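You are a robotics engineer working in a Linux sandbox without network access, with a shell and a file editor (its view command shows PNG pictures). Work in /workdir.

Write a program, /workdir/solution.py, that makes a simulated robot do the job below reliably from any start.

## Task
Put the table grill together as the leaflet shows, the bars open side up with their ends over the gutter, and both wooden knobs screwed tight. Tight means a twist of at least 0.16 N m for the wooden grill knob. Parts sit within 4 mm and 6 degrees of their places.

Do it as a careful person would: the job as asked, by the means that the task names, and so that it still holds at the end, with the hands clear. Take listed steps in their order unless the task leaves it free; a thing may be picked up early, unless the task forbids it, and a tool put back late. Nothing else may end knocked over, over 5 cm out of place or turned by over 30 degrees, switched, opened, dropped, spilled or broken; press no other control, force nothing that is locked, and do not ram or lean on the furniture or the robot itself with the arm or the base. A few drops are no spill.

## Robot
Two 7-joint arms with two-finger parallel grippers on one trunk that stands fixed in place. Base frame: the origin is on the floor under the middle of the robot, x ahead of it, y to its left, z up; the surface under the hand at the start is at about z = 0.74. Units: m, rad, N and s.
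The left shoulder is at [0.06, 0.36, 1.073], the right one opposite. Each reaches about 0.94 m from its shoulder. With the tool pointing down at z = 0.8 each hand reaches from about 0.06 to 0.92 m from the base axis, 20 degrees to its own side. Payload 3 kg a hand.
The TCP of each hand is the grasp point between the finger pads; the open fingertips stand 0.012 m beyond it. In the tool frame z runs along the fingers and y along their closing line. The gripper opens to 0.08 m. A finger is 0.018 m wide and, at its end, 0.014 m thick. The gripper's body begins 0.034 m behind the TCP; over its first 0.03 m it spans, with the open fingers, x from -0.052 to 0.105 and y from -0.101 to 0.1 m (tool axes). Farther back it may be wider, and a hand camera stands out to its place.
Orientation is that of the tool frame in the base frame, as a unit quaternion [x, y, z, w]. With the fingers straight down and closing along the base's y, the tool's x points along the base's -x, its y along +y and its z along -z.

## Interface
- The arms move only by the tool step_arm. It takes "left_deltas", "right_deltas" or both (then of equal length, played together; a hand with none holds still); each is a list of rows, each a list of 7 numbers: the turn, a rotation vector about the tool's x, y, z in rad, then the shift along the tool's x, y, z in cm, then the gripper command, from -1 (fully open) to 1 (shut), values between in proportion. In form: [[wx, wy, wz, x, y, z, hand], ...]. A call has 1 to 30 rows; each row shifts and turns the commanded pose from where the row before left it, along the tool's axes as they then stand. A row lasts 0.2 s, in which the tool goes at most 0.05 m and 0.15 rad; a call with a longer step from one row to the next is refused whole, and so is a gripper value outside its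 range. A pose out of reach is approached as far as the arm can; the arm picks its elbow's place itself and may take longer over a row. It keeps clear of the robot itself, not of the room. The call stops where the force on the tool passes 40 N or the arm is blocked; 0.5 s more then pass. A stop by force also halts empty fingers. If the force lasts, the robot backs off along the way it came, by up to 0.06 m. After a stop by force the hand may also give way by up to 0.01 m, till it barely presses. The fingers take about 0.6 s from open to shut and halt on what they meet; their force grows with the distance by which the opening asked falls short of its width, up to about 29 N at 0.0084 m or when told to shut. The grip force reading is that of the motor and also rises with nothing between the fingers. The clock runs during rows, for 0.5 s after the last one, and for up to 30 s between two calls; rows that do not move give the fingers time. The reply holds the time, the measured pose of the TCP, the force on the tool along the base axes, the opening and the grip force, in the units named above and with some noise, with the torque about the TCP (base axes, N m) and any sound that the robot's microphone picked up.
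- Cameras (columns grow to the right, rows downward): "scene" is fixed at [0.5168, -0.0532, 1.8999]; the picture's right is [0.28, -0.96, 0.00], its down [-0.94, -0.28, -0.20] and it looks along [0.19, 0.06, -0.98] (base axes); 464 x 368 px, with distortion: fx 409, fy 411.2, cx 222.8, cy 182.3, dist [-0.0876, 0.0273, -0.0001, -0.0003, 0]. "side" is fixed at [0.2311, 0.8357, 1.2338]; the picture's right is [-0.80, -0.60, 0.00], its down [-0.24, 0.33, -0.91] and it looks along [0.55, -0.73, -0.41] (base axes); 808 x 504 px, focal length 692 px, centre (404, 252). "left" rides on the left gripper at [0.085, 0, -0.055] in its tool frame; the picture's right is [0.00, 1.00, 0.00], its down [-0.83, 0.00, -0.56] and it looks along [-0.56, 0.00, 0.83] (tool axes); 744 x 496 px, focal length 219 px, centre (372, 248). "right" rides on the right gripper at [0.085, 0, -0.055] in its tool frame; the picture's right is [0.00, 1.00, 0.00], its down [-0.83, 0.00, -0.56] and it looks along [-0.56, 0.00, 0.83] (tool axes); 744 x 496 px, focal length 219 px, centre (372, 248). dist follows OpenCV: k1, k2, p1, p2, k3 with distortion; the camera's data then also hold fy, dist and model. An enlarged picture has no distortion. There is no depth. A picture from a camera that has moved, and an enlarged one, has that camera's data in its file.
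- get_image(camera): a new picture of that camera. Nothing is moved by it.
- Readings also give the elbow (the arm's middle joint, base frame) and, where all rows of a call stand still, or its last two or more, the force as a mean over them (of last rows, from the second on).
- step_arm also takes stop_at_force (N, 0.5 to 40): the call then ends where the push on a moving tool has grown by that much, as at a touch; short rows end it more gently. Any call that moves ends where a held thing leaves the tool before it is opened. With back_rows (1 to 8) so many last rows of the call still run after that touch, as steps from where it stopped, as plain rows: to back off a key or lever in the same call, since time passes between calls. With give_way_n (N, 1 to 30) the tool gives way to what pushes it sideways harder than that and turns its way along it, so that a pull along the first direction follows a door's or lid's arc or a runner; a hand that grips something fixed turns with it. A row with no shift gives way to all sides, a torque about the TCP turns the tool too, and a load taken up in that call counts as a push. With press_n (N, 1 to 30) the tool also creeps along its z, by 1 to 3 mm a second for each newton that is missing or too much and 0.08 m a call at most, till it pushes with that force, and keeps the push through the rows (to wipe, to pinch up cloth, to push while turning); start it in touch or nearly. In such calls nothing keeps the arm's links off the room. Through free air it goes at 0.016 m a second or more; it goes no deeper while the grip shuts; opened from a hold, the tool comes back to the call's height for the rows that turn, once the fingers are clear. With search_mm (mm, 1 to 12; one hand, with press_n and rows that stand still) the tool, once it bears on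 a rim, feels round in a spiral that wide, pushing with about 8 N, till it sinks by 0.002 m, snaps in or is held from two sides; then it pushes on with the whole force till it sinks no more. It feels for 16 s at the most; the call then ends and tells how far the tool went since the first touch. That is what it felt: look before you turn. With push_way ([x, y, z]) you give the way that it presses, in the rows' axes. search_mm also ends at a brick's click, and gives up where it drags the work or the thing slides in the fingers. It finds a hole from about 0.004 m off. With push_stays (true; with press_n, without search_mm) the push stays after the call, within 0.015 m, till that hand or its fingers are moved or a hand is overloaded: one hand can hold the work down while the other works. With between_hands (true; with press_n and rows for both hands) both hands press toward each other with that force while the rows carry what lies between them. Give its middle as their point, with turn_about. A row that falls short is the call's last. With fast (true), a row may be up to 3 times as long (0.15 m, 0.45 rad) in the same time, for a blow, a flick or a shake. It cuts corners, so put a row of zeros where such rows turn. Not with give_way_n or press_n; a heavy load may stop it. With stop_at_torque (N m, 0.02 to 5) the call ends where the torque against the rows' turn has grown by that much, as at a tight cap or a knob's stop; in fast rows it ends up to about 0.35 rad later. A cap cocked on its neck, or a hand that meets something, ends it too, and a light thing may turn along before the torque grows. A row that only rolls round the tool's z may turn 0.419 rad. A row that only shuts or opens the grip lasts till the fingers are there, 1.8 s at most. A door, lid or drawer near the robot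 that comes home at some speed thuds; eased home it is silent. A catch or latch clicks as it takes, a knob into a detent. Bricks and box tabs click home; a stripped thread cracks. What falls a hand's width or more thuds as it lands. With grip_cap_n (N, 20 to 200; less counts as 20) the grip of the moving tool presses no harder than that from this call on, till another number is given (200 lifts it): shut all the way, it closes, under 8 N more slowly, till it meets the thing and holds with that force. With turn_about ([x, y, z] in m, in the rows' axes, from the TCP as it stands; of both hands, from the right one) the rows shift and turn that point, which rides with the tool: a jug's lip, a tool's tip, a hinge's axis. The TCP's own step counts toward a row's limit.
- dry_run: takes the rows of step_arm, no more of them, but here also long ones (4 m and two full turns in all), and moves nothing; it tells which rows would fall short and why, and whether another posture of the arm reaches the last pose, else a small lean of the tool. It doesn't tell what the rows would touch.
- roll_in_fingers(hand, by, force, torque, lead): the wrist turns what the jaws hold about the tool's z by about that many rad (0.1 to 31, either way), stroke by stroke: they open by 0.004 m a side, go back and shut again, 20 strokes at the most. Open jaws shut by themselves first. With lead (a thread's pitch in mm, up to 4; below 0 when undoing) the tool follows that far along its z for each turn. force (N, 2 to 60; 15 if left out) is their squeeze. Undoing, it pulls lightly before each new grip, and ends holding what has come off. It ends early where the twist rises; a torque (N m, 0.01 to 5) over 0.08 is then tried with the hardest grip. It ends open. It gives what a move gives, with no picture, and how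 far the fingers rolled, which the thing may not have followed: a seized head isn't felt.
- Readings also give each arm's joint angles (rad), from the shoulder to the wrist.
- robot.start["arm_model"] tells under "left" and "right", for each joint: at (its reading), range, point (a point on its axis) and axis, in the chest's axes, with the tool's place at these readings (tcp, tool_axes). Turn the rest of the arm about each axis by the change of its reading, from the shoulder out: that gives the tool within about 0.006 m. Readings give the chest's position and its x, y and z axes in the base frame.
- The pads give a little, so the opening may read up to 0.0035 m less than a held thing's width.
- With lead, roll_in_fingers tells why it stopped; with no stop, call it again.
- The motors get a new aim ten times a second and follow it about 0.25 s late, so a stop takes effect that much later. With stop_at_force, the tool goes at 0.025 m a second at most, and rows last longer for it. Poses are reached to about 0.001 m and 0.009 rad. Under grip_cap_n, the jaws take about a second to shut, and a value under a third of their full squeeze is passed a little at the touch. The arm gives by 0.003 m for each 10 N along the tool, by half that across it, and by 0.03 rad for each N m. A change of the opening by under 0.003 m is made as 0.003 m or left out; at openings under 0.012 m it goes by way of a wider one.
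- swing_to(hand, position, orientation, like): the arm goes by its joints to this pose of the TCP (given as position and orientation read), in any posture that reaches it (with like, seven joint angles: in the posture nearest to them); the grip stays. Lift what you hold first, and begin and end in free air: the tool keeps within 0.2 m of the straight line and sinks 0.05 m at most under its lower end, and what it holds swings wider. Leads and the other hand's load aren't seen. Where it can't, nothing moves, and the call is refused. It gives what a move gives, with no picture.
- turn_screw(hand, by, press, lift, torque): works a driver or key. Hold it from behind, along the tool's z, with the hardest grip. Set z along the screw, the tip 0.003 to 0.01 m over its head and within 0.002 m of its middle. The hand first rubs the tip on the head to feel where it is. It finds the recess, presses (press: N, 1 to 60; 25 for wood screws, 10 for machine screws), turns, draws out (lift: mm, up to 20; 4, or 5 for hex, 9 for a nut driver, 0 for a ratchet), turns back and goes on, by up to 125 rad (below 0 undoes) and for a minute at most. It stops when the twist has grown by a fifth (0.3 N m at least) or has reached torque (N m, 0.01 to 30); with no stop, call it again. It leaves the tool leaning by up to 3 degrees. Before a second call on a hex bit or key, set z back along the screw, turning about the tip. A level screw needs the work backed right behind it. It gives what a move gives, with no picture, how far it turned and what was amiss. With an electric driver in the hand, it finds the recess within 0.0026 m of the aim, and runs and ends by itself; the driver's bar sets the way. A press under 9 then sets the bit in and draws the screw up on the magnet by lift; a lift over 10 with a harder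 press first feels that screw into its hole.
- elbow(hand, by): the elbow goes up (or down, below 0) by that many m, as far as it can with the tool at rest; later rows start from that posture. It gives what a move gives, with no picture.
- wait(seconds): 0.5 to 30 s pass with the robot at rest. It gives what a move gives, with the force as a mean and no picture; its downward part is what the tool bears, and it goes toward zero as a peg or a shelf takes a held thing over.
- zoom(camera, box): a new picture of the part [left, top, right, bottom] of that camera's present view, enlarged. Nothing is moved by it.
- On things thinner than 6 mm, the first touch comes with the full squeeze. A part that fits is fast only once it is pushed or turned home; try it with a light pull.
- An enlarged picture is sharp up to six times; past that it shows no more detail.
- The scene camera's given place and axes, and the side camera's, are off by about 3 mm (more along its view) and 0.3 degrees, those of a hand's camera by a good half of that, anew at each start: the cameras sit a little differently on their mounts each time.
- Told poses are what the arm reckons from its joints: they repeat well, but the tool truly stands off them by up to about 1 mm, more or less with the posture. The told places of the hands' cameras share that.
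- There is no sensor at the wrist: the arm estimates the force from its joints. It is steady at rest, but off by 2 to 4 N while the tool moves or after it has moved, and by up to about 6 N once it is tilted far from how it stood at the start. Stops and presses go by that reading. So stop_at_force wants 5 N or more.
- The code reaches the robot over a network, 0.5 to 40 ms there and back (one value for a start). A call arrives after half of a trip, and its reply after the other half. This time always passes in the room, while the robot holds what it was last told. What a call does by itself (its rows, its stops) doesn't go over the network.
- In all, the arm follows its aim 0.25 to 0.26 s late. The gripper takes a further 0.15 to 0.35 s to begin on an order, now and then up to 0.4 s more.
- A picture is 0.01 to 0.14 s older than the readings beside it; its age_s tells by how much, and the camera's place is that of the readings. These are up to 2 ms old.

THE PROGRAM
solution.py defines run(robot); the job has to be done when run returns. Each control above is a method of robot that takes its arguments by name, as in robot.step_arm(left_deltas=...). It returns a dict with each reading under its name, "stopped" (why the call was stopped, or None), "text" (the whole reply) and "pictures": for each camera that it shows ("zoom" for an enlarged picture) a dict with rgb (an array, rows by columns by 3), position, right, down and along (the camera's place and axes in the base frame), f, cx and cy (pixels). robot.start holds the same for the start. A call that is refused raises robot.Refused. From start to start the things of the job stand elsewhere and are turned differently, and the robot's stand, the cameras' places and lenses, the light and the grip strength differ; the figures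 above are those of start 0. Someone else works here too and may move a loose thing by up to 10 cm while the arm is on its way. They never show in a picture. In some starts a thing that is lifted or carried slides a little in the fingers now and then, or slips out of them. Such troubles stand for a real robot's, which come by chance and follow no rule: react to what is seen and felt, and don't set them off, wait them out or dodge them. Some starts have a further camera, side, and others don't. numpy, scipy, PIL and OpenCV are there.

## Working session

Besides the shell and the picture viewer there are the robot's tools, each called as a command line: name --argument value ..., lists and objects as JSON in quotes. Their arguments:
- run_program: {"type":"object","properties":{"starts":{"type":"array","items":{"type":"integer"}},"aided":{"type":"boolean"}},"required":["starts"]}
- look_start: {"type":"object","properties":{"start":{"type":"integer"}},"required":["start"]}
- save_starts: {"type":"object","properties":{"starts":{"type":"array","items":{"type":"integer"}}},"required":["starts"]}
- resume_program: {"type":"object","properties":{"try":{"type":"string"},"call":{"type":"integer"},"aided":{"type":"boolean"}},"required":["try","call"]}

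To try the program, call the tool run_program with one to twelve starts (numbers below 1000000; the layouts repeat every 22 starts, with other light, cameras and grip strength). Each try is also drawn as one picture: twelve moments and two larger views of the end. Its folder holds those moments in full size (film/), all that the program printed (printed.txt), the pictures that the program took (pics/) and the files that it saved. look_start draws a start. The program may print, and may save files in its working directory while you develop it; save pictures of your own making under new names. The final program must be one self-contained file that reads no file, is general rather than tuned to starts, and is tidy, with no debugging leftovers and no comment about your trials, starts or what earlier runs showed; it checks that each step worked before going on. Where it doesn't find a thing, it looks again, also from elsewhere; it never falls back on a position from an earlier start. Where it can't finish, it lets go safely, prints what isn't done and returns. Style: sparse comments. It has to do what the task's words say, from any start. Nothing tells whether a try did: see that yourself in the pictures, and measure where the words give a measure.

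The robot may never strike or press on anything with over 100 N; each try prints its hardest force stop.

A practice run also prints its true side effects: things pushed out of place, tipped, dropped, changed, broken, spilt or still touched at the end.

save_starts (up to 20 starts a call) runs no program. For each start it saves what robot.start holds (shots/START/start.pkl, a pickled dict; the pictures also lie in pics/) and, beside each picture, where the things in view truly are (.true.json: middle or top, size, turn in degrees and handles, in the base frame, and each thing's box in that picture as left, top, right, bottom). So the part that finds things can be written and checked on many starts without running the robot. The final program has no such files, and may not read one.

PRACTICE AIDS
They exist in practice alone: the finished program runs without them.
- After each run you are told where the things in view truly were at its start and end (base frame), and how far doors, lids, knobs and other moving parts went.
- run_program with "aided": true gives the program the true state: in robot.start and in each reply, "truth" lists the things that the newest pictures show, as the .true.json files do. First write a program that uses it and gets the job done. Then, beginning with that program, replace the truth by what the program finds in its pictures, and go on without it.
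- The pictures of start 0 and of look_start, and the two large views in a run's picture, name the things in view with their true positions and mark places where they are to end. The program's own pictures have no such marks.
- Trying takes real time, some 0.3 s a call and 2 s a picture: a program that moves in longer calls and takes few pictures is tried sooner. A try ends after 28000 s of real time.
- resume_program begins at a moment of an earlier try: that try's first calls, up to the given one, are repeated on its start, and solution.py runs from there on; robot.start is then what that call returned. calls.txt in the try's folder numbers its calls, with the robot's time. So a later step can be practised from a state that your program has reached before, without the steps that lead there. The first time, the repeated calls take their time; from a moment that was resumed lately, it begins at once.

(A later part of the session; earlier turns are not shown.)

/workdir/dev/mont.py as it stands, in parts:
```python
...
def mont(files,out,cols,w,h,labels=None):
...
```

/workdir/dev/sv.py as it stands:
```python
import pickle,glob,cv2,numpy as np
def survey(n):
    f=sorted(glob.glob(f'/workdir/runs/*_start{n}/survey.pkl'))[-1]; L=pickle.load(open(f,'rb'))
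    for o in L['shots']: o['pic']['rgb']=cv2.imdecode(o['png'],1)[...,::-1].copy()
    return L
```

run_program --starts '[2,3,4,7,8,9,11,12,14,16,17,20]' --aided true

```text
start 2: the program ran to its end; ended at 7 s after 19 calls; force stops 0; side effects: none; picture: runs/010_start2/film.png
truly, at the start (base frame, m): table grill body middle [0.675, 0.076, 0.781], turned -90.0 degrees; grill bar middle [0.813, 0.535, 0.766], turned -89.0 degrees; grill bar middle [0.581, 0.536, 0.748], turned -178.0 degrees; grill bar middle [0.814, 0.459, 0.766], turned -89.0 degrees; grill bar middle [0.815, 0.421, 0.766], turned -89.0 degrees; grill bar middle [0.815, 0.383, 0.766], turned -89.0 degrees; grill bar middle [0.816, 0.345, 0.766], turned -89.0 degrees; notched bearer middle [0.75, -0.155, 0.766], turned 0.0 degrees; notched bearer middle [0.75, -0.192, 0.766], turned 0.0 degrees; grease gutter middle [0.75, -0.24, 0.762], turned 0.0 degrees; fire brick middle [0.678, -0.294, 0.763], turned -90.0 degrees; fire brick middle [0.678, -0.358, 0.763], turned -90.0 degrees; fire brick middle [0.822, -0.294, 0.763], turned -90.0 degrees; fire brick middle [0.822, -0.358, 0.763], turned -90.0 degrees; wooden grill knob middle [0.652, 0.52, 0.767], turned -26.0 degrees; wooden grill knob middle [0.648, 0.333, 0.767], turned 150.0 degrees
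truly, at the end (base frame, m): table grill body middle [0.675, 0.076, 0.781], turned -90.0 degrees; grill bar middle [0.813, 0.535, 0.766], turned -89.0 degrees; grill bar middle [0.581, 0.536, 0.748], turned -178.0 degrees; grill bar middle [0.814, 0.459, 0.766], turned -89.0 degrees; grill bar middle [0.815, 0.421, 0.766], turned -89.0 degrees; grill bar middle [0.815, 0.383, 0.766], turned -89.0 degrees; grill bar middle [0.816, 0.345, 0.766], turned -89.0 degrees; notched bearer middle [0.75, -0.155, 0.766], turned 0.0 degrees; notched bearer middle [0.75, -0.192, 0.766], turned 0.0 degrees; grease gutter middle [0.75, -0.24, 0.762], turned 0.0 degrees; fire brick middle [0.678, -0.294, 0.763], turned -90.0 degrees; fire brick middle [0.678, -0.358, 0.763], turned -90.0 degrees; fire brick middle [0.822, -0.294, 0.763], turned -90.0 degrees; fire brick middle [0.822, -0.358, 0.763], turned -90.0 degrees; wooden grill knob middle [0.652, 0.52, 0.767], turned -26.0 degrees; wooden grill knob middle [0.648, 0.333, 0.767], turned 150.0 degrees

start 3: the program ran to its end; ended at 7 s after 20 calls; force stops 0; side effects: none; picture: runs/010_start3/film.png
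truly, at the start (base frame, m): table grill body middle [0.719, -0.138, 0.781], turned -3.0 degrees; grill bar middle [0.806, 0.388, 0.766], turned -86.0 degrees; grill bar middle [0.808, 0.35, 0.766], turned -86.0 degrees; grill bar middle [0.811, 0.312, 0.766], turned -86.0 degrees; grill bar middle [0.814, 0.275, 0.766], turned -86.0 degrees; grill bar middle [0.817, 0.237, 0.766], turned -86.0 degrees; grill bar middle [0.819, 0.199, 0.766], turned -86.0 degrees; notched bearer middle [0.75, -0.305, 0.766], turned 0.0 degrees; notched bearer middle [0.75, -0.342, 0.766], turned 0.0 degrees; grease gutter middle [0.75, -0.39, 0.762], turned 0.0 degrees; fire brick middle [0.678, -0.444, 0.763], turned -90.0 degrees; fire brick middle [0.678, -0.508, 0.763], turned -90.0 degrees; fire brick middle [0.822, -0.444, 0.763], turned -90.0 degrees; fire brick middle [0.822, -0.508, 0.763], turned -90.0 degrees; wooden grill knob middle [0.623, 0.32, 0.767], turned 49.0 degrees; wooden grill knob middle [0.625, 0.24, 0.767], turned -61.0 degrees
truly, at the end (base frame, m): table grill body middle [0.719, -0.138, 0.781], turned -3.0 degrees; grill bar middle [0.806, 0.388, 0.766], turned -86.0 degrees; grill bar middle [0.808, 0.35, 0.766], turned -86.0 degrees; grill bar middle [0.811, 0.312, 0.766], turned -86.0 degrees; grill bar middle [0.814, 0.275, 0.766], turned -86.0 degrees; grill bar middle [0.817, 0.237, 0.766], turned -86.0 degrees; grill bar middle [0.819, 0.199, 0.766], turned -86.0 degrees; notched bearer middle [0.75, -0.305, 0.766], turned 0.0 degrees; notched bearer middle [0.75, -0.342, 0.766], turned 0.0 degrees; grease gutter middle [0.75, -0.39, 0.762], turned 0.0 degrees; fire brick middle [0.678, -0.444, 0.763], turned -90.0 degrees; fire brick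 middle [0.678, -0.508, 0.763], turned -90.0 degrees; fire brick middle [0.822, -0.444, 0.763], turned -90.0 degrees; fire brick middle [0.822, -0.508, 0.763], turned -90.0 degrees; wooden grill knob middle [0.623, 0.32, 0.767], turned 49.0 degrees; wooden grill knob middle [0.625, 0.24, 0.767], turned -61.0 degrees

start 4: the program ran to its end; ended at 7 s after 20 calls; force stops 0; side effects: none; picture: runs/010_start4/film.png
truly, at the start (base frame, m): table grill body middle [0.703, -0.124, 0.781], turned -90.0 degrees; grill bar middle [0.585, 0.327, 0.748], turned 170.0 degrees; grill bar middle [0.799, 0.294, 0.766], turned -89.0 degrees; grill bar middle [0.799, 0.256, 0.766], turned -89.0 degrees; grill bar middle [0.8, 0.218, 0.766], turned -89.0 degrees; grill bar middle [0.8, 0.18, 0.766], turned -89.0 degrees; grill bar middle [0.801, 0.142, 0.766], turned -89.0 degrees; notched bearer middle [0.75, -0.355, 0.766], turned 0.0 degrees; notched bearer middle [0.75, -0.392, 0.766], turned 0.0 degrees; grease gutter middle [0.75, -0.44, 0.762], turned 0.0 degrees; fire brick middle [0.678, -0.494, 0.763], turned -90.0 degrees; fire brick middle [0.678, -0.558, 0.763], turned -90.0 degrees; fire brick middle [0.822, -0.494, 0.763], turned -90.0 degrees; fire brick middle [0.822, -0.558, 0.763], turned -90.0 degrees; wooden grill knob middle [0.828, 0.345, 0.767], turned 79.0 degrees; wooden grill knob middle [0.659, 0.196, 0.767], turned -90.0 degrees
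truly, at the end (base frame, m): table grill body middle [0.703, -0.124, 0.781], turned -90.0 degrees; grill bar middle [0.585, 0.327, 0.748], turned 170.0 degrees; grill bar middle [0.799, 0.294, 0.766], turned -89.0 degrees; grill bar middle [0.799, 0.256, 0.766], turned -89.0 degrees; grill bar middle [0.8, 0.218, 0.766], turned -89.0 degrees; grill bar middle [0.8, 0.18, 0.766], turned -89.0 degrees; grill bar middle [0.801, 0.142, 0.766], turned -89.0 degrees; notched bearer middle [0.75, -0.355, 0.766], turned 0.0 degrees; notched bearer middle [0.75, -0.392, 0.766], turned 0.0 degrees; grease gutter middle [0.75, -0.44, 0.762], turned 0.0 degrees; fire brick middle [0.678, -0.494, 0.763], turned -90.0 degrees; fire brick middle [0.678, -0.558, 0.763], turned -90.0 degrees; fire brick middle [0.822, -0.494, 0.763], turned -90.0 degrees; fire brick middle [0.822, -0.558, 0.763], turned -90.0 degrees; wooden grill knob middle [0.828, 0.345, 0.767], turned 79.0 degrees; wooden grill knob middle [0.659, 0.196, 0.767], turned -90.0 degrees

start 7: the program ran to its end; ended at 7 s after 19 calls; force stops 0; side effects: none; picture: runs/010_start7/film.png
truly, at the start (base frame, m): table grill body middle [0.803, 0.036, 0.781], turned 88.0 degrees; grill bar middle [0.837, 0.491, 0.766], turned -91.0 degrees; grill bar middle [0.837, 0.453, 0.766], turned -91.0 degrees; grill bar middle [0.836, 0.415, 0.766], turned -91.0 degrees; grill bar middle [0.835, 0.377, 0.766], turned -91.0 degrees; grill bar middle [0.834, 0.339, 0.766], turned -91.0 degrees; grill bar middle [0.834, 0.301, 0.766], turned -91.0 degrees; notched bearer middle [0.8, -0.205, 0.766], turned 0.0 degrees; notched bearer middle [0.8, -0.242, 0.766], turned 0.0 degrees; grease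 gutter middle [0.8, -0.29, 0.762], turned 0.0 degrees; fire brick middle [0.728, -0.344, 0.763], turned -90.0 degrees; fire brick middle [0.728, -0.408, 0.763], turned -90.0 degrees; fire brick middle [0.872, -0.344, 0.763], turned -90.0 degrees; fire brick middle [0.872, -0.408, 0.763], turned -90.0 degrees; wooden grill knob middle [0.626, 0.263, 0.756], turned -109.0 degrees; wooden grill knob middle [0.657, 0.339, 0.767], turned -123.0 degrees
truly, at the end (base frame, m): table grill body middle [0.803, 0.036, 0.781], turned 88.0 degrees; grill bar middle [0.837, 0.491, 0.766], turned -91.0 degrees; grill bar middle [0.837, 0.453, 0.766], turned -91.0 degrees; grill bar middle [0.836, 0.415, 0.766], turned -91.0 degrees; grill bar middle [0.835, 0.377, 0.766], turned -91.0 degrees; grill bar middle [0.834, 0.339, 0.766], turned -91.0 degrees; grill bar middle [0.834, 0.301, 0.766], turned -91.0 degrees; notched bearer middle [0.8, -0.205, 0.766], turned 0.0 degrees; notched bearer middle [0.8, -0.242, 0.766], turned 0.0 degrees; grease gutter middle [0.8, -0.29, 0.762], turned 0.0 degrees; fire brick middle [0.728, -0.344, 0.763], turned -90.0 degrees; fire brick middle [0.728, -0.408, 0.763], turned -90.0 degrees; fire brick middle [0.872, -0.344, 0.763], turned -90.0 degrees; fire brick middle [0.872, -0.408, 0.763], turned -90.0 degrees; wooden grill knob middle [0.626, 0.263, 0.756], turned -109.0 degrees; wooden grill knob middle [0.657, 0.339, 0.767], turned -123.0 degrees

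start 8: the program ran to its end; ended at 8 s after 20 calls; force stops 0; side effects: none; picture: runs/010_start8/film.png
truly, at the start (base frame, m): table grill body middle [0.691, -0.061, 0.781], turned -86.0 degrees; grill bar middle [0.775, 0.38, 0.766], turned -89.0 degrees; grill bar middle [0.776, 0.342, 0.766], turned -89.0 degrees; grill bar middle [0.776, 0.304, 0.766], turned -89.0 degrees; grill bar middle [0.776, 0.266, 0.766], turned -89.0 degrees; grill bar middle [0.777, 0.228, 0.766], turned -89.0 degrees; grill bar middle [0.777, 0.19, 0.766], turned -89.0 degrees; notched bearer middle [0.75, -0.305, 0.766], turned 0.0 degrees; notched bearer middle [0.75, -0.342, 0.766], turned 0.0 degrees; grease gutter middle [0.75, -0.39, 0.762], turned 0.0 degrees; fire brick middle [0.678, -0.444, 0.763], turned -90.0 degrees; fire brick middle [0.678, -0.508, 0.763], turned -90.0 degrees; fire brick middle [0.822, -0.444, 0.763], turned -90.0 degrees; fire brick middle [0.822, -0.508, 0.763], turned -90.0 degrees; wooden grill knob middle [0.624, 0.313, 0.767], turned 1.0 degrees; wooden grill knob middle [0.624, 0.234, 0.777], turned -179.0 degrees
truly, at the end (base frame, m): table grill body middle [0.691, -0.061, 0.781], turned -86.0 degrees; grill bar middle [0.775, 0.38, 0.766], turned -89.0 degrees; grill bar middle [0.776, 0.342, 0.766], turned -89.0 degrees; grill bar middle [0.776, 0.304, 0.766], turned -89.0 degrees; grill bar middle [0.776, 0.266, 0.766], turned -89.0 degrees; grill bar middle [0.777, 0.228, 0.766], turned -89.0 degrees; grill bar middle [0.777, 0.19, 0.766], turned -89.0 degrees; notched bearer middle [0.75, -0.305, 0.766], turned 0.0 degrees; notched bearer middle [0.75, -0.342, 0.766], turned 0.0 degrees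; grease gutter middle [0.75, -0.39, 0.762], turned 0.0 degrees; fire brick middle [0.678, -0.444, 0.763], turned -90.0 degrees; fire brick middle [0.678, -0.508, 0.763], turned -90.0 degrees; fire brick middle [0.822, -0.444, 0.763], turned -90.0 degrees; fire brick middle [0.822, -0.508, 0.763], turned -90.0 degrees; wooden grill knob middle [0.624, 0.313, 0.767], turned 1.0 degrees; wooden grill knob middle [0.624, 0.234, 0.777], turned -179.0 degrees

start 9: the program ran to its end; ended at 7 s after 17 calls; force stops 0; side effects: none; picture: runs/010_start9/film.png
truly, at the start (base frame, m): table grill body middle [0.727, 0.004, 0.781], turned 178.0 degrees; grill bar middle [0.805, 0.436, 0.766], turned -86.0 degrees; grill bar middle [0.808, 0.398, 0.766], turned -86.0 degrees; grill bar middle [0.811, 0.36, 0.766], turned -86.0 degrees; grill bar middle [0.813, 0.322, 0.766], turned -86.0 degrees; grill bar middle [0.816, 0.284, 0.766], turned -86.0 degrees; grill bar middle [0.819, 0.246, 0.766], turned -86.0 degrees; notched bearer middle [0.75, -0.255, 0.766], turned 0.0 degrees; notched bearer middle [0.75, -0.292, 0.766], turned 0.0 degrees; grease gutter middle [0.75, -0.34, 0.762], turned 0.0 degrees; fire brick middle [0.678, -0.394, 0.763], turned -90.0 degrees; fire brick middle [0.678, -0.458, 0.763], turned -90.0 degrees; fire brick middle [0.822, -0.394, 0.763], turned -90.0 degrees; fire brick middle [0.822, -0.458, 0.763], turned -90.0 degrees; wooden grill knob middle [0.59, 0.358, 0.756], turned 61.0 degrees; wooden grill knob middle [0.625, 0.287, 0.767], turned -179.0 degrees
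truly, at the end (base frame, m): table grill body middle [0.727, 0.004, 0.781], turned 178.0 degrees; grill bar middle [0.805, 0.436, 0.766], turned -86.0 degrees; grill bar middle [0.808, 0.398, 0.766], turned -86.0 degrees; grill bar middle [0.811, 0.36, 0.766], turned -86.0 degrees; grill bar middle [0.813, 0.322, 0.766], turned -86.0 degrees; grill bar middle [0.816, 0.284, 0.766], turned -86.0 degrees; grill bar middle [0.819, 0.246, 0.766], turned -86.0 degrees; notched bearer middle [0.75, -0.255, 0.766], turned 0.0 degrees; notched bearer middle [0.75, -0.292, 0.766], turned 0.0 degrees; grease gutter middle [0.75, -0.34, 0.762], turned 0.0 degrees; fire brick middle [0.678, -0.394, 0.763], turned -90.0 degrees; fire brick middle [0.678, -0.458, 0.763], turned -90.0 degrees; fire brick middle [0.822, -0.394, 0.763], turned -90.0 degrees; fire brick middle [0.822, -0.458, 0.763], turned -90.0 degrees; wooden grill knob middle [0.59, 0.358, 0.756], turned 61.0 degrees; wooden grill knob middle [0.625, 0.287, 0.767], turned -179.0 degrees

start 11: the program ran to its end; ended at 8 s after 19 calls; force stops 0; side effects: none; picture: runs/010_start11/film.png
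truly, at the start (base frame, m): table grill body middle [0.74, -0.181, 0.781], turned -1.0 degrees; grill bar middle [0.763, 0.344, 0.766], turned -84.0 degrees; grill bar middle [0.767, 0.307, 0.766], turned -84.0 degrees; grill bar middle [0.771, 0.269, 0.766], turned -84.0 degrees; grill bar middle [0.776, 0.231, 0.766], turned -84.0 degrees; grill bar middle [0.78, 0.193, 0.766], turned -84.0 degrees; grill bar middle [0.784, 0.155, 0.766], turned -84.0 degrees; notched bearer middle [0.75, -0.355, 0.766], turned 1.0 degrees; notched bearer middle [0.751, -0.392, 0.766], turned 1.0 degrees; grease gutter middle [0.752, -0.44, 0.762], turned 1.0 degrees; fire brick middle [0.681, -0.496, 0.763], turned -89.0 degrees; fire brick middle [0.683, -0.56, 0.763], turned -89.0 degrees; fire brick middle [0.825, -0.492, 0.763], turned -89.0 degrees; fire brick middle [0.827, -0.556, 0.763], turned -89.0 degrees; wooden grill knob middle [0.623, 0.235, 0.767], turned 137.0 degrees; wooden grill knob middle [0.627, 0.184, 0.777], turned -174.0 degrees
truly, at the end (base frame, m): table grill body middle [0.74, -0.181, 0.781], turned -1.0 degrees; grill bar middle [0.763, 0.344, 0.766], turned -84.0 degrees; grill bar middle [0.767, 0.307, 0.766], turned -84.0 degrees; grill bar middle [0.771, 0.269, 0.766], turned -84.0 degrees; grill bar middle [0.776, 0.231, 0.766], turned -84.0 degrees; grill bar middle [0.78, 0.193, 0.766], turned -84.0 degrees; grill bar middle [0.784, 0.155, 0.766], turned -84.0 degrees; notched bearer middle [0.75, -0.355, 0.766], turned 1.0 degrees; notched bearer middle [0.751, -0.392, 0.766], turned 1.0 degrees; grease gutter middle [0.752, -0.44, 0.762], turned 1.0 degrees; fire brick middle [0.681, -0.496, 0.763], turned -89.0 degrees; fire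 brick middle [0.683, -0.56, 0.763], turned -89.0 degrees; fire brick middle [0.825, -0.492, 0.763], turned -89.0 degrees; fire brick middle [0.827, -0.556, 0.763], turned -89.0 degrees; wooden grill knob middle [0.623, 0.235, 0.767], turned 137.0 degrees; wooden grill knob middle [0.627, 0.184, 0.777], turned -174.0 degrees

start 12: the program ran to its end; ended at 8 s after 17 calls; force stops 0; side effects: none; picture: runs/010_start12/film.png
truly, at the start (base frame, m): table grill body middle [0.738, 0.041, 0.781], turned -1.0 degrees; grill bar middle [0.796, 0.442, 0.766], turned -102.0 degrees; grill bar middle [0.788, 0.404, 0.766], turned -102.0 degrees; grill bar middle [0.78, 0.367, 0.766], turned -102.0 degrees; grill bar middle [0.772, 0.33, 0.766], turned -102.0 degrees; grill bar middle [0.764, 0.293, 0.766], turned -102.0 degrees; grill bar middle [0.756, 0.256, 0.766], turned -102.0 degrees; notched bearer middle [0.726, -0.257, 0.766], turned 0.0 degrees; notched bearer middle [0.726, -0.294, 0.766], turned 0.0 degrees; grease gutter middle [0.727, -0.342, 0.762], turned 0.0 degrees; fire brick middle [0.655, -0.396, 0.763], turned -90.0 degrees; fire brick middle [0.655, -0.46, 0.763], turned -90.0 degrees; fire brick middle [0.799, -0.396, 0.763], turned -90.0 degrees; fire brick middle [0.799, -0.46, 0.763], turned -90.0 degrees; wooden grill knob middle [0.581, 0.439, 0.76], turned 108.0 degrees; wooden grill knob middle [0.608, 0.18, 0.756], turned 92.0 degrees
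truly, at the end (base frame, m): table grill body middle [0.738, 0.041, 0.781], turned -1.0 degrees; grill bar middle [0.796, 0.442, 0.766], turned -102.0 degrees; grill bar middle [0.788, 0.404, 0.766], turned -102.0 degrees; grill bar middle [0.78, 0.367, 0.766], turned -102.0 degrees; grill bar middle [0.772, 0.33, 0.766], turned -102.0 degrees; grill bar middle [0.764, 0.293, 0.766], turned -102.0 degrees; grill bar middle [0.756, 0.256, 0.766], turned -102.0 degrees; notched bearer middle [0.726, -0.257, 0.766], turned 0.0 degrees; notched bearer middle [0.726, -0.294, 0.766], turned 0.0 degrees; grease gutter middle [0.727, -0.342, 0.762], turned 0.0 degrees; fire brick middle [0.655, -0.396, 0.763], turned -90.0 degrees; fire brick middle [0.655, -0.46, 0.763], turned -90.0 degrees; fire brick middle [0.799, -0.396, 0.763], turned -90.0 degrees; fire brick middle [0.799, -0.46, 0.763], turned -90.0 degrees; wooden grill knob middle [0.581, 0.439, 0.76], turned 108.0 degrees; wooden grill knob middle [0.608, 0.18, 0.756], turned 92.0 degrees

start 14: the program ran to its end; ended at 7 s after 20 calls; force stops 0; side effects: none; picture: runs/010_start14/film.png
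truly, at the start (base frame, m): table grill body middle [0.77, 0.033, 0.781], turned 178.0 degrees; grill bar middle [0.833, 0.484, 0.766], turned -87.0 degrees; grill bar middle [0.835, 0.446, 0.766], turned -87.0 degrees; grill bar middle [0.837, 0.408, 0.766], turned -87.0 degrees; grill bar middle [0.839, 0.37, 0.766], turned -87.0 degrees; grill bar middle [0.841, 0.332, 0.766], turned -87.0 degrees; grill bar middle [0.844, 0.294, 0.766], turned -87.0 degrees; notched bearer middle [0.8, -0.205, 0.766], turned 0.0 degrees; notched bearer middle [0.8, -0.242, 0.766], turned 0.0 degrees; grease gutter middle [0.8, -0.29, 0.762], turned 0.0 degrees; fire brick middle [0.728, -0.344, 0.763], turned -90.0 degrees; fire brick middle [0.728, -0.408, 0.763], turned -90.0 degrees; fire brick middle [0.872, -0.344, 0.763], turned -90.0 degrees; fire brick middle [0.872, -0.408, 0.763], turned -90.0 degrees; wooden grill knob middle [0.641, 0.475, 0.767], turned 28.0 degrees; wooden grill knob middle [0.694, 0.209, 0.756], turned -86.0 degrees
truly, at the end (base frame, m): table grill body middle [0.77, 0.033, 0.781], turned 178.0 degrees; grill bar middle [0.833, 0.484, 0.766], turned -87.0 degrees; grill bar middle [0.835, 0.446, 0.766], turned -87.0 degrees; grill bar middle [0.837, 0.408, 0.766], turned -87.0 degrees; grill bar middle [0.839, 0.37, 0.766], turned -87.0 degrees; grill bar middle [0.841, 0.332, 0.766], turned -87.0 degrees; grill bar middle [0.844, 0.294, 0.766], turned -87.0 degrees; notched bearer middle [0.8, -0.205, 0.766], turned 0.0 degrees; notched bearer middle [0.8, -0.242, 0.766], turned 0.0 degrees; grease gutter middle [0.8, -0.29, 0.762], turned 0.0 degrees; fire brick middle [0.728, -0.344, 0.763], turned -90.0 degrees; fire brick middle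 [0.728, -0.408, 0.763], turned -90.0 degrees; fire brick middle [0.872, -0.344, 0.763], turned -90.0 degrees; fire brick middle [0.872, -0.408, 0.763], turned -90.0 degrees; wooden grill knob middle [0.641, 0.475, 0.767], turned 28.0 degrees; wooden grill knob middle [0.694, 0.209, 0.756], turned -86.0 degrees

start 16: the program ran to its end; ended at 8 s after 20 calls; force stops 0; side effects: none; picture: runs/010_start16/film.png
truly, at the start (base frame, m): table grill body middle [0.712, -0.117, 0.781], turned -92.0 degrees; grill bar middle [0.805, 0.342, 0.766], turned -89.0 degrees; grill bar middle [0.806, 0.304, 0.766], turned -89.0 degrees; grill bar middle [0.806, 0.266, 0.766], turned -89.0 degrees; grill bar middle [0.807, 0.228, 0.766], turned -89.0 degrees; grill bar middle [0.808, 0.19, 0.766], turned -89.0 degrees; grill bar middle [0.808, 0.152, 0.766], turned -89.0 degrees; notched bearer middle [0.75, -0.355, 0.766], turned 0.0 degrees; notched bearer middle [0.75, -0.392, 0.766], turned 0.0 degrees; grease gutter middle [0.75, -0.44, 0.762], turned 0.0 degrees; fire brick middle [0.678, -0.494, 0.763], turned -90.0 degrees; fire brick middle [0.678, -0.558, 0.763], turned -90.0 degrees; fire brick middle [0.896, -0.263, 0.752], turned -161.0 degrees; fire brick middle [0.822, -0.558, 0.763], turned -90.0 degrees; wooden grill knob middle [0.546, 0.222, 0.756], turned 48.0 degrees; wooden grill knob middle [0.631, 0.137, 0.767], turned 61.0 degrees
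truly, at the end (base frame, m): table grill body middle [0.712, -0.117, 0.781], turned -92.0 degrees; grill bar middle [0.805, 0.342, 0.766], turned -89.0 degrees; grill bar middle [0.806, 0.304, 0.766], turned -89.0 degrees; grill bar middle [0.806, 0.266, 0.766], turned -89.0 degrees; grill bar middle [0.807, 0.228, 0.766], turned -89.0 degrees; grill bar middle [0.808, 0.19, 0.766], turned -89.0 degrees; grill bar middle [0.808, 0.152, 0.766], turned -89.0 degrees; notched bearer middle [0.75, -0.355, 0.766], turned 0.0 degrees; notched bearer middle [0.75, -0.392, 0.766], turned 0.0 degrees; grease gutter middle [0.75, -0.44, 0.762], turned 0.0 degrees; fire brick middle [0.678, -0.494, 0.763], turned -90.0 degrees; fire brick middle [0.678, -0.558, 0.763], turned -90.0 degrees; fire brick middle [0.896, -0.263, 0.752], turned -161.0 degrees; fire brick middle [0.822, -0.558, 0.763], turned -90.0 degrees; wooden grill knob middle [0.546, 0.222, 0.756], turned 48.0 degrees; wooden grill knob middle [0.631, 0.137, 0.767], turned 61.0 degrees

start 17: the program ran to its end; ended at 8 s after 17 calls; force stops 0; side effects: none; picture: runs/010_start17/film.png
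truly, at the start (base frame, m): table grill body middle [0.733, -0.007, 0.781], turned -93.0 degrees; grill bar middle [0.845, 0.43, 0.766], turned -90.0 degrees; grill bar middle [0.845, 0.392, 0.766], turned -90.0 degrees; grill bar middle [0.845, 0.354, 0.766], turned -90.0 degrees; grill bar middle [0.845, 0.316, 0.766], turned -90.0 degrees; grill bar middle [0.845, 0.278, 0.766], turned -90.0 degrees; grill bar middle [0.845, 0.24, 0.766], turned -90.0 degrees; notched bearer middle [0.8, -0.255, 0.766], turned 0.0 degrees; notched bearer middle [0.8, -0.292, 0.766], turned 0.0 degrees; grease gutter middle [0.8, -0.34, 0.762], turned 0.0 degrees; fire brick middle [0.728, -0.394, 0.763], turned -90.0 degrees; fire brick middle [0.64, -0.457, 0.762], turned -86.0 degrees; fire brick middle [0.872, -0.394, 0.763], turned -90.0 degrees; fire brick middle [0.872, -0.458, 0.763], turned -90.0 degrees; wooden grill knob middle [0.685, 0.361, 0.767], turned 23.0 degrees; wooden grill knob middle [0.691, 0.25, 0.767], turned -53.0 degrees
truly, at the end (base frame, m): table grill body middle [0.733, -0.007, 0.781], turned -93.0 degrees; grill bar middle [0.845, 0.43, 0.766], turned -90.0 degrees; grill bar middle [0.845, 0.392, 0.766], turned -90.0 degrees; grill bar middle [0.845, 0.354, 0.766], turned -90.0 degrees; grill bar middle [0.845, 0.316, 0.766], turned -90.0 degrees; grill bar middle [0.845, 0.278, 0.766], turned -90.0 degrees; grill bar middle [0.845, 0.24, 0.766], turned -90.0 degrees; notched bearer middle [0.8, -0.255, 0.766], turned 0.0 degrees; notched bearer middle [0.8, -0.292, 0.766], turned 0.0 degrees; grease gutter middle [0.8, -0.34, 0.762], turned 0.0 degrees; fire brick middle [0.728, -0.394, 0.763], turned -90.0 degrees; fire brick middle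 [0.64, -0.457, 0.762], turned -86.0 degrees; fire brick middle [0.872, -0.394, 0.763], turned -90.0 degrees; fire brick middle [0.872, -0.458, 0.763], turned -90.0 degrees; wooden grill knob middle [0.685, 0.361, 0.767], turned 23.0 degrees; wooden grill knob middle [0.691, 0.25, 0.767], turned -53.0 degrees

start 20: the program ran to its end; ended at 8 s after 20 calls; force stops 0; side effects: none; picture: runs/010_start20/film.png
truly, at the start (base frame, m): table grill body middle [0.735, -0.053, 0.781], turned -85.0 degrees; grill bar middle [0.795, 0.38, 0.766], turned -90.0 degrees; grill bar middle [0.795, 0.342, 0.766], turned -90.0 degrees; grill bar middle [0.568, 0.315, 0.748], turned 4.0 degrees; grill bar middle [0.795, 0.266, 0.766], turned -90.0 degrees; grill bar middle [0.795, 0.228, 0.766], turned -90.0 degrees; grill bar middle [0.795, 0.19, 0.766], turned -90.0 degrees; notched bearer middle [0.743, -0.312, 0.766], turned 0.0 degrees; notched bearer middle [0.743, -0.349, 0.766], turned 0.0 degrees; grease gutter middle [0.852, -0.38, 0.762], turned -179.0 degrees; fire brick middle [0.67, -0.451, 0.763], turned -90.0 degrees; fire brick middle [0.67, -0.515, 0.763], turned -90.0 degrees; fire brick middle [0.814, -0.451, 0.763], turned -90.0 degrees; fire brick middle [0.814, -0.515, 0.763], turned -90.0 degrees; wooden grill knob middle [0.657, 0.311, 0.767], turned -30.0 degrees; wooden grill knob middle [0.645, 0.196, 0.767], turned 6.0 degrees
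truly, at the end (base frame, m): table grill body middle [0.735, -0.053, 0.781], turned -85.0 degrees; grill bar middle [0.795, 0.38, 0.766], turned -90.0 degrees; grill bar middle [0.795, 0.342, 0.766], turned -90.0 degrees; grill bar middle [0.568, 0.315, 0.748], turned 4.0 degrees; grill bar middle [0.795, 0.266, 0.766], turned -90.0 degrees; grill bar middle [0.795, 0.228, 0.766], turned -90.0 degrees; grill bar middle [0.795, 0.19, 0.766], turned -90.0 degrees; notched bearer middle [0.743, -0.312, 0.766], turned 0.0 degrees; notched bearer middle [0.743, -0.349, 0.766], turned 0.0 degrees; grease gutter middle [0.852, -0.38, 0.762], turned -179.0 degrees; fire brick middle [0.67, -0.451, 0.763], turned -90.0 degrees; fire brick middle [0.67, -0.515, 0.763], turned -90.0 degrees; fire brick middle [0.814, -0.451, 0.763], turned -90.0 degrees; fire brick middle [0.814, -0.515, 0.763], turned -90.0 degrees; wooden grill knob middle [0.657, 0.311, 0.767], turned -30.0 degrees; wooden grill knob middle [0.645, 0.196, 0.767], turned 6.0 degrees
```

```bash
cd /workdir; ls -la --time-style=full-iso runs/010*/survey.pkl | cut -c 30-120
```

```text
637 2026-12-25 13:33:01.263296163 +0000 runs/010_start11/survey.pkl
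734 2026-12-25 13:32:59.804484318 +0000 runs/010_start12/survey.pkl
866 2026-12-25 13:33:22.411296936 +0000 runs/010_start14/survey.pkl
774 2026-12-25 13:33:24.503297012 +0000 runs/010_start16/survey.pkl
362 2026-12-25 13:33:22.827296951 +0000 runs/010_start17/survey.pkl
109 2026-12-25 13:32:37.355295289 +0000 runs/010_start2/survey.pkl
561 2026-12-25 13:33:23.067296960 +0000 runs/010_start20/survey.pkl
388 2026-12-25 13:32:58.063296046 +0000 runs/010_start3/survey.pkl
096 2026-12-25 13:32:38.319373199 +0000 runs/010_start4/survey.pkl
097 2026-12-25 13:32:37.455295293 +0000 runs/010_start7/survey.pkl
151 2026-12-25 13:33:01.711296179 +0000 runs/010_start8/survey.pkl
879 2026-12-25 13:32:36.295295250 +0000 runs/010_start9/survey.pkl
```

```bash
cd /workdir/dev; python3 -c "
from sv import *; from mont import mont
ims=[]
for n in (1,4,9,12):
    L=survey(n)
    for o in L['shots']:
        if o['tag']=='fingers' and o['cam']=='right':
            im=(255*(o['pic']['rgb'][...,::-1]/255.)**0.55).astype(np.uint8)
            ims+=[im[110:330,0:220],im[110:330,524:744]]
mont(ims,'../out/m1.png',4,440,440)
"
```

```text
(no output)
```

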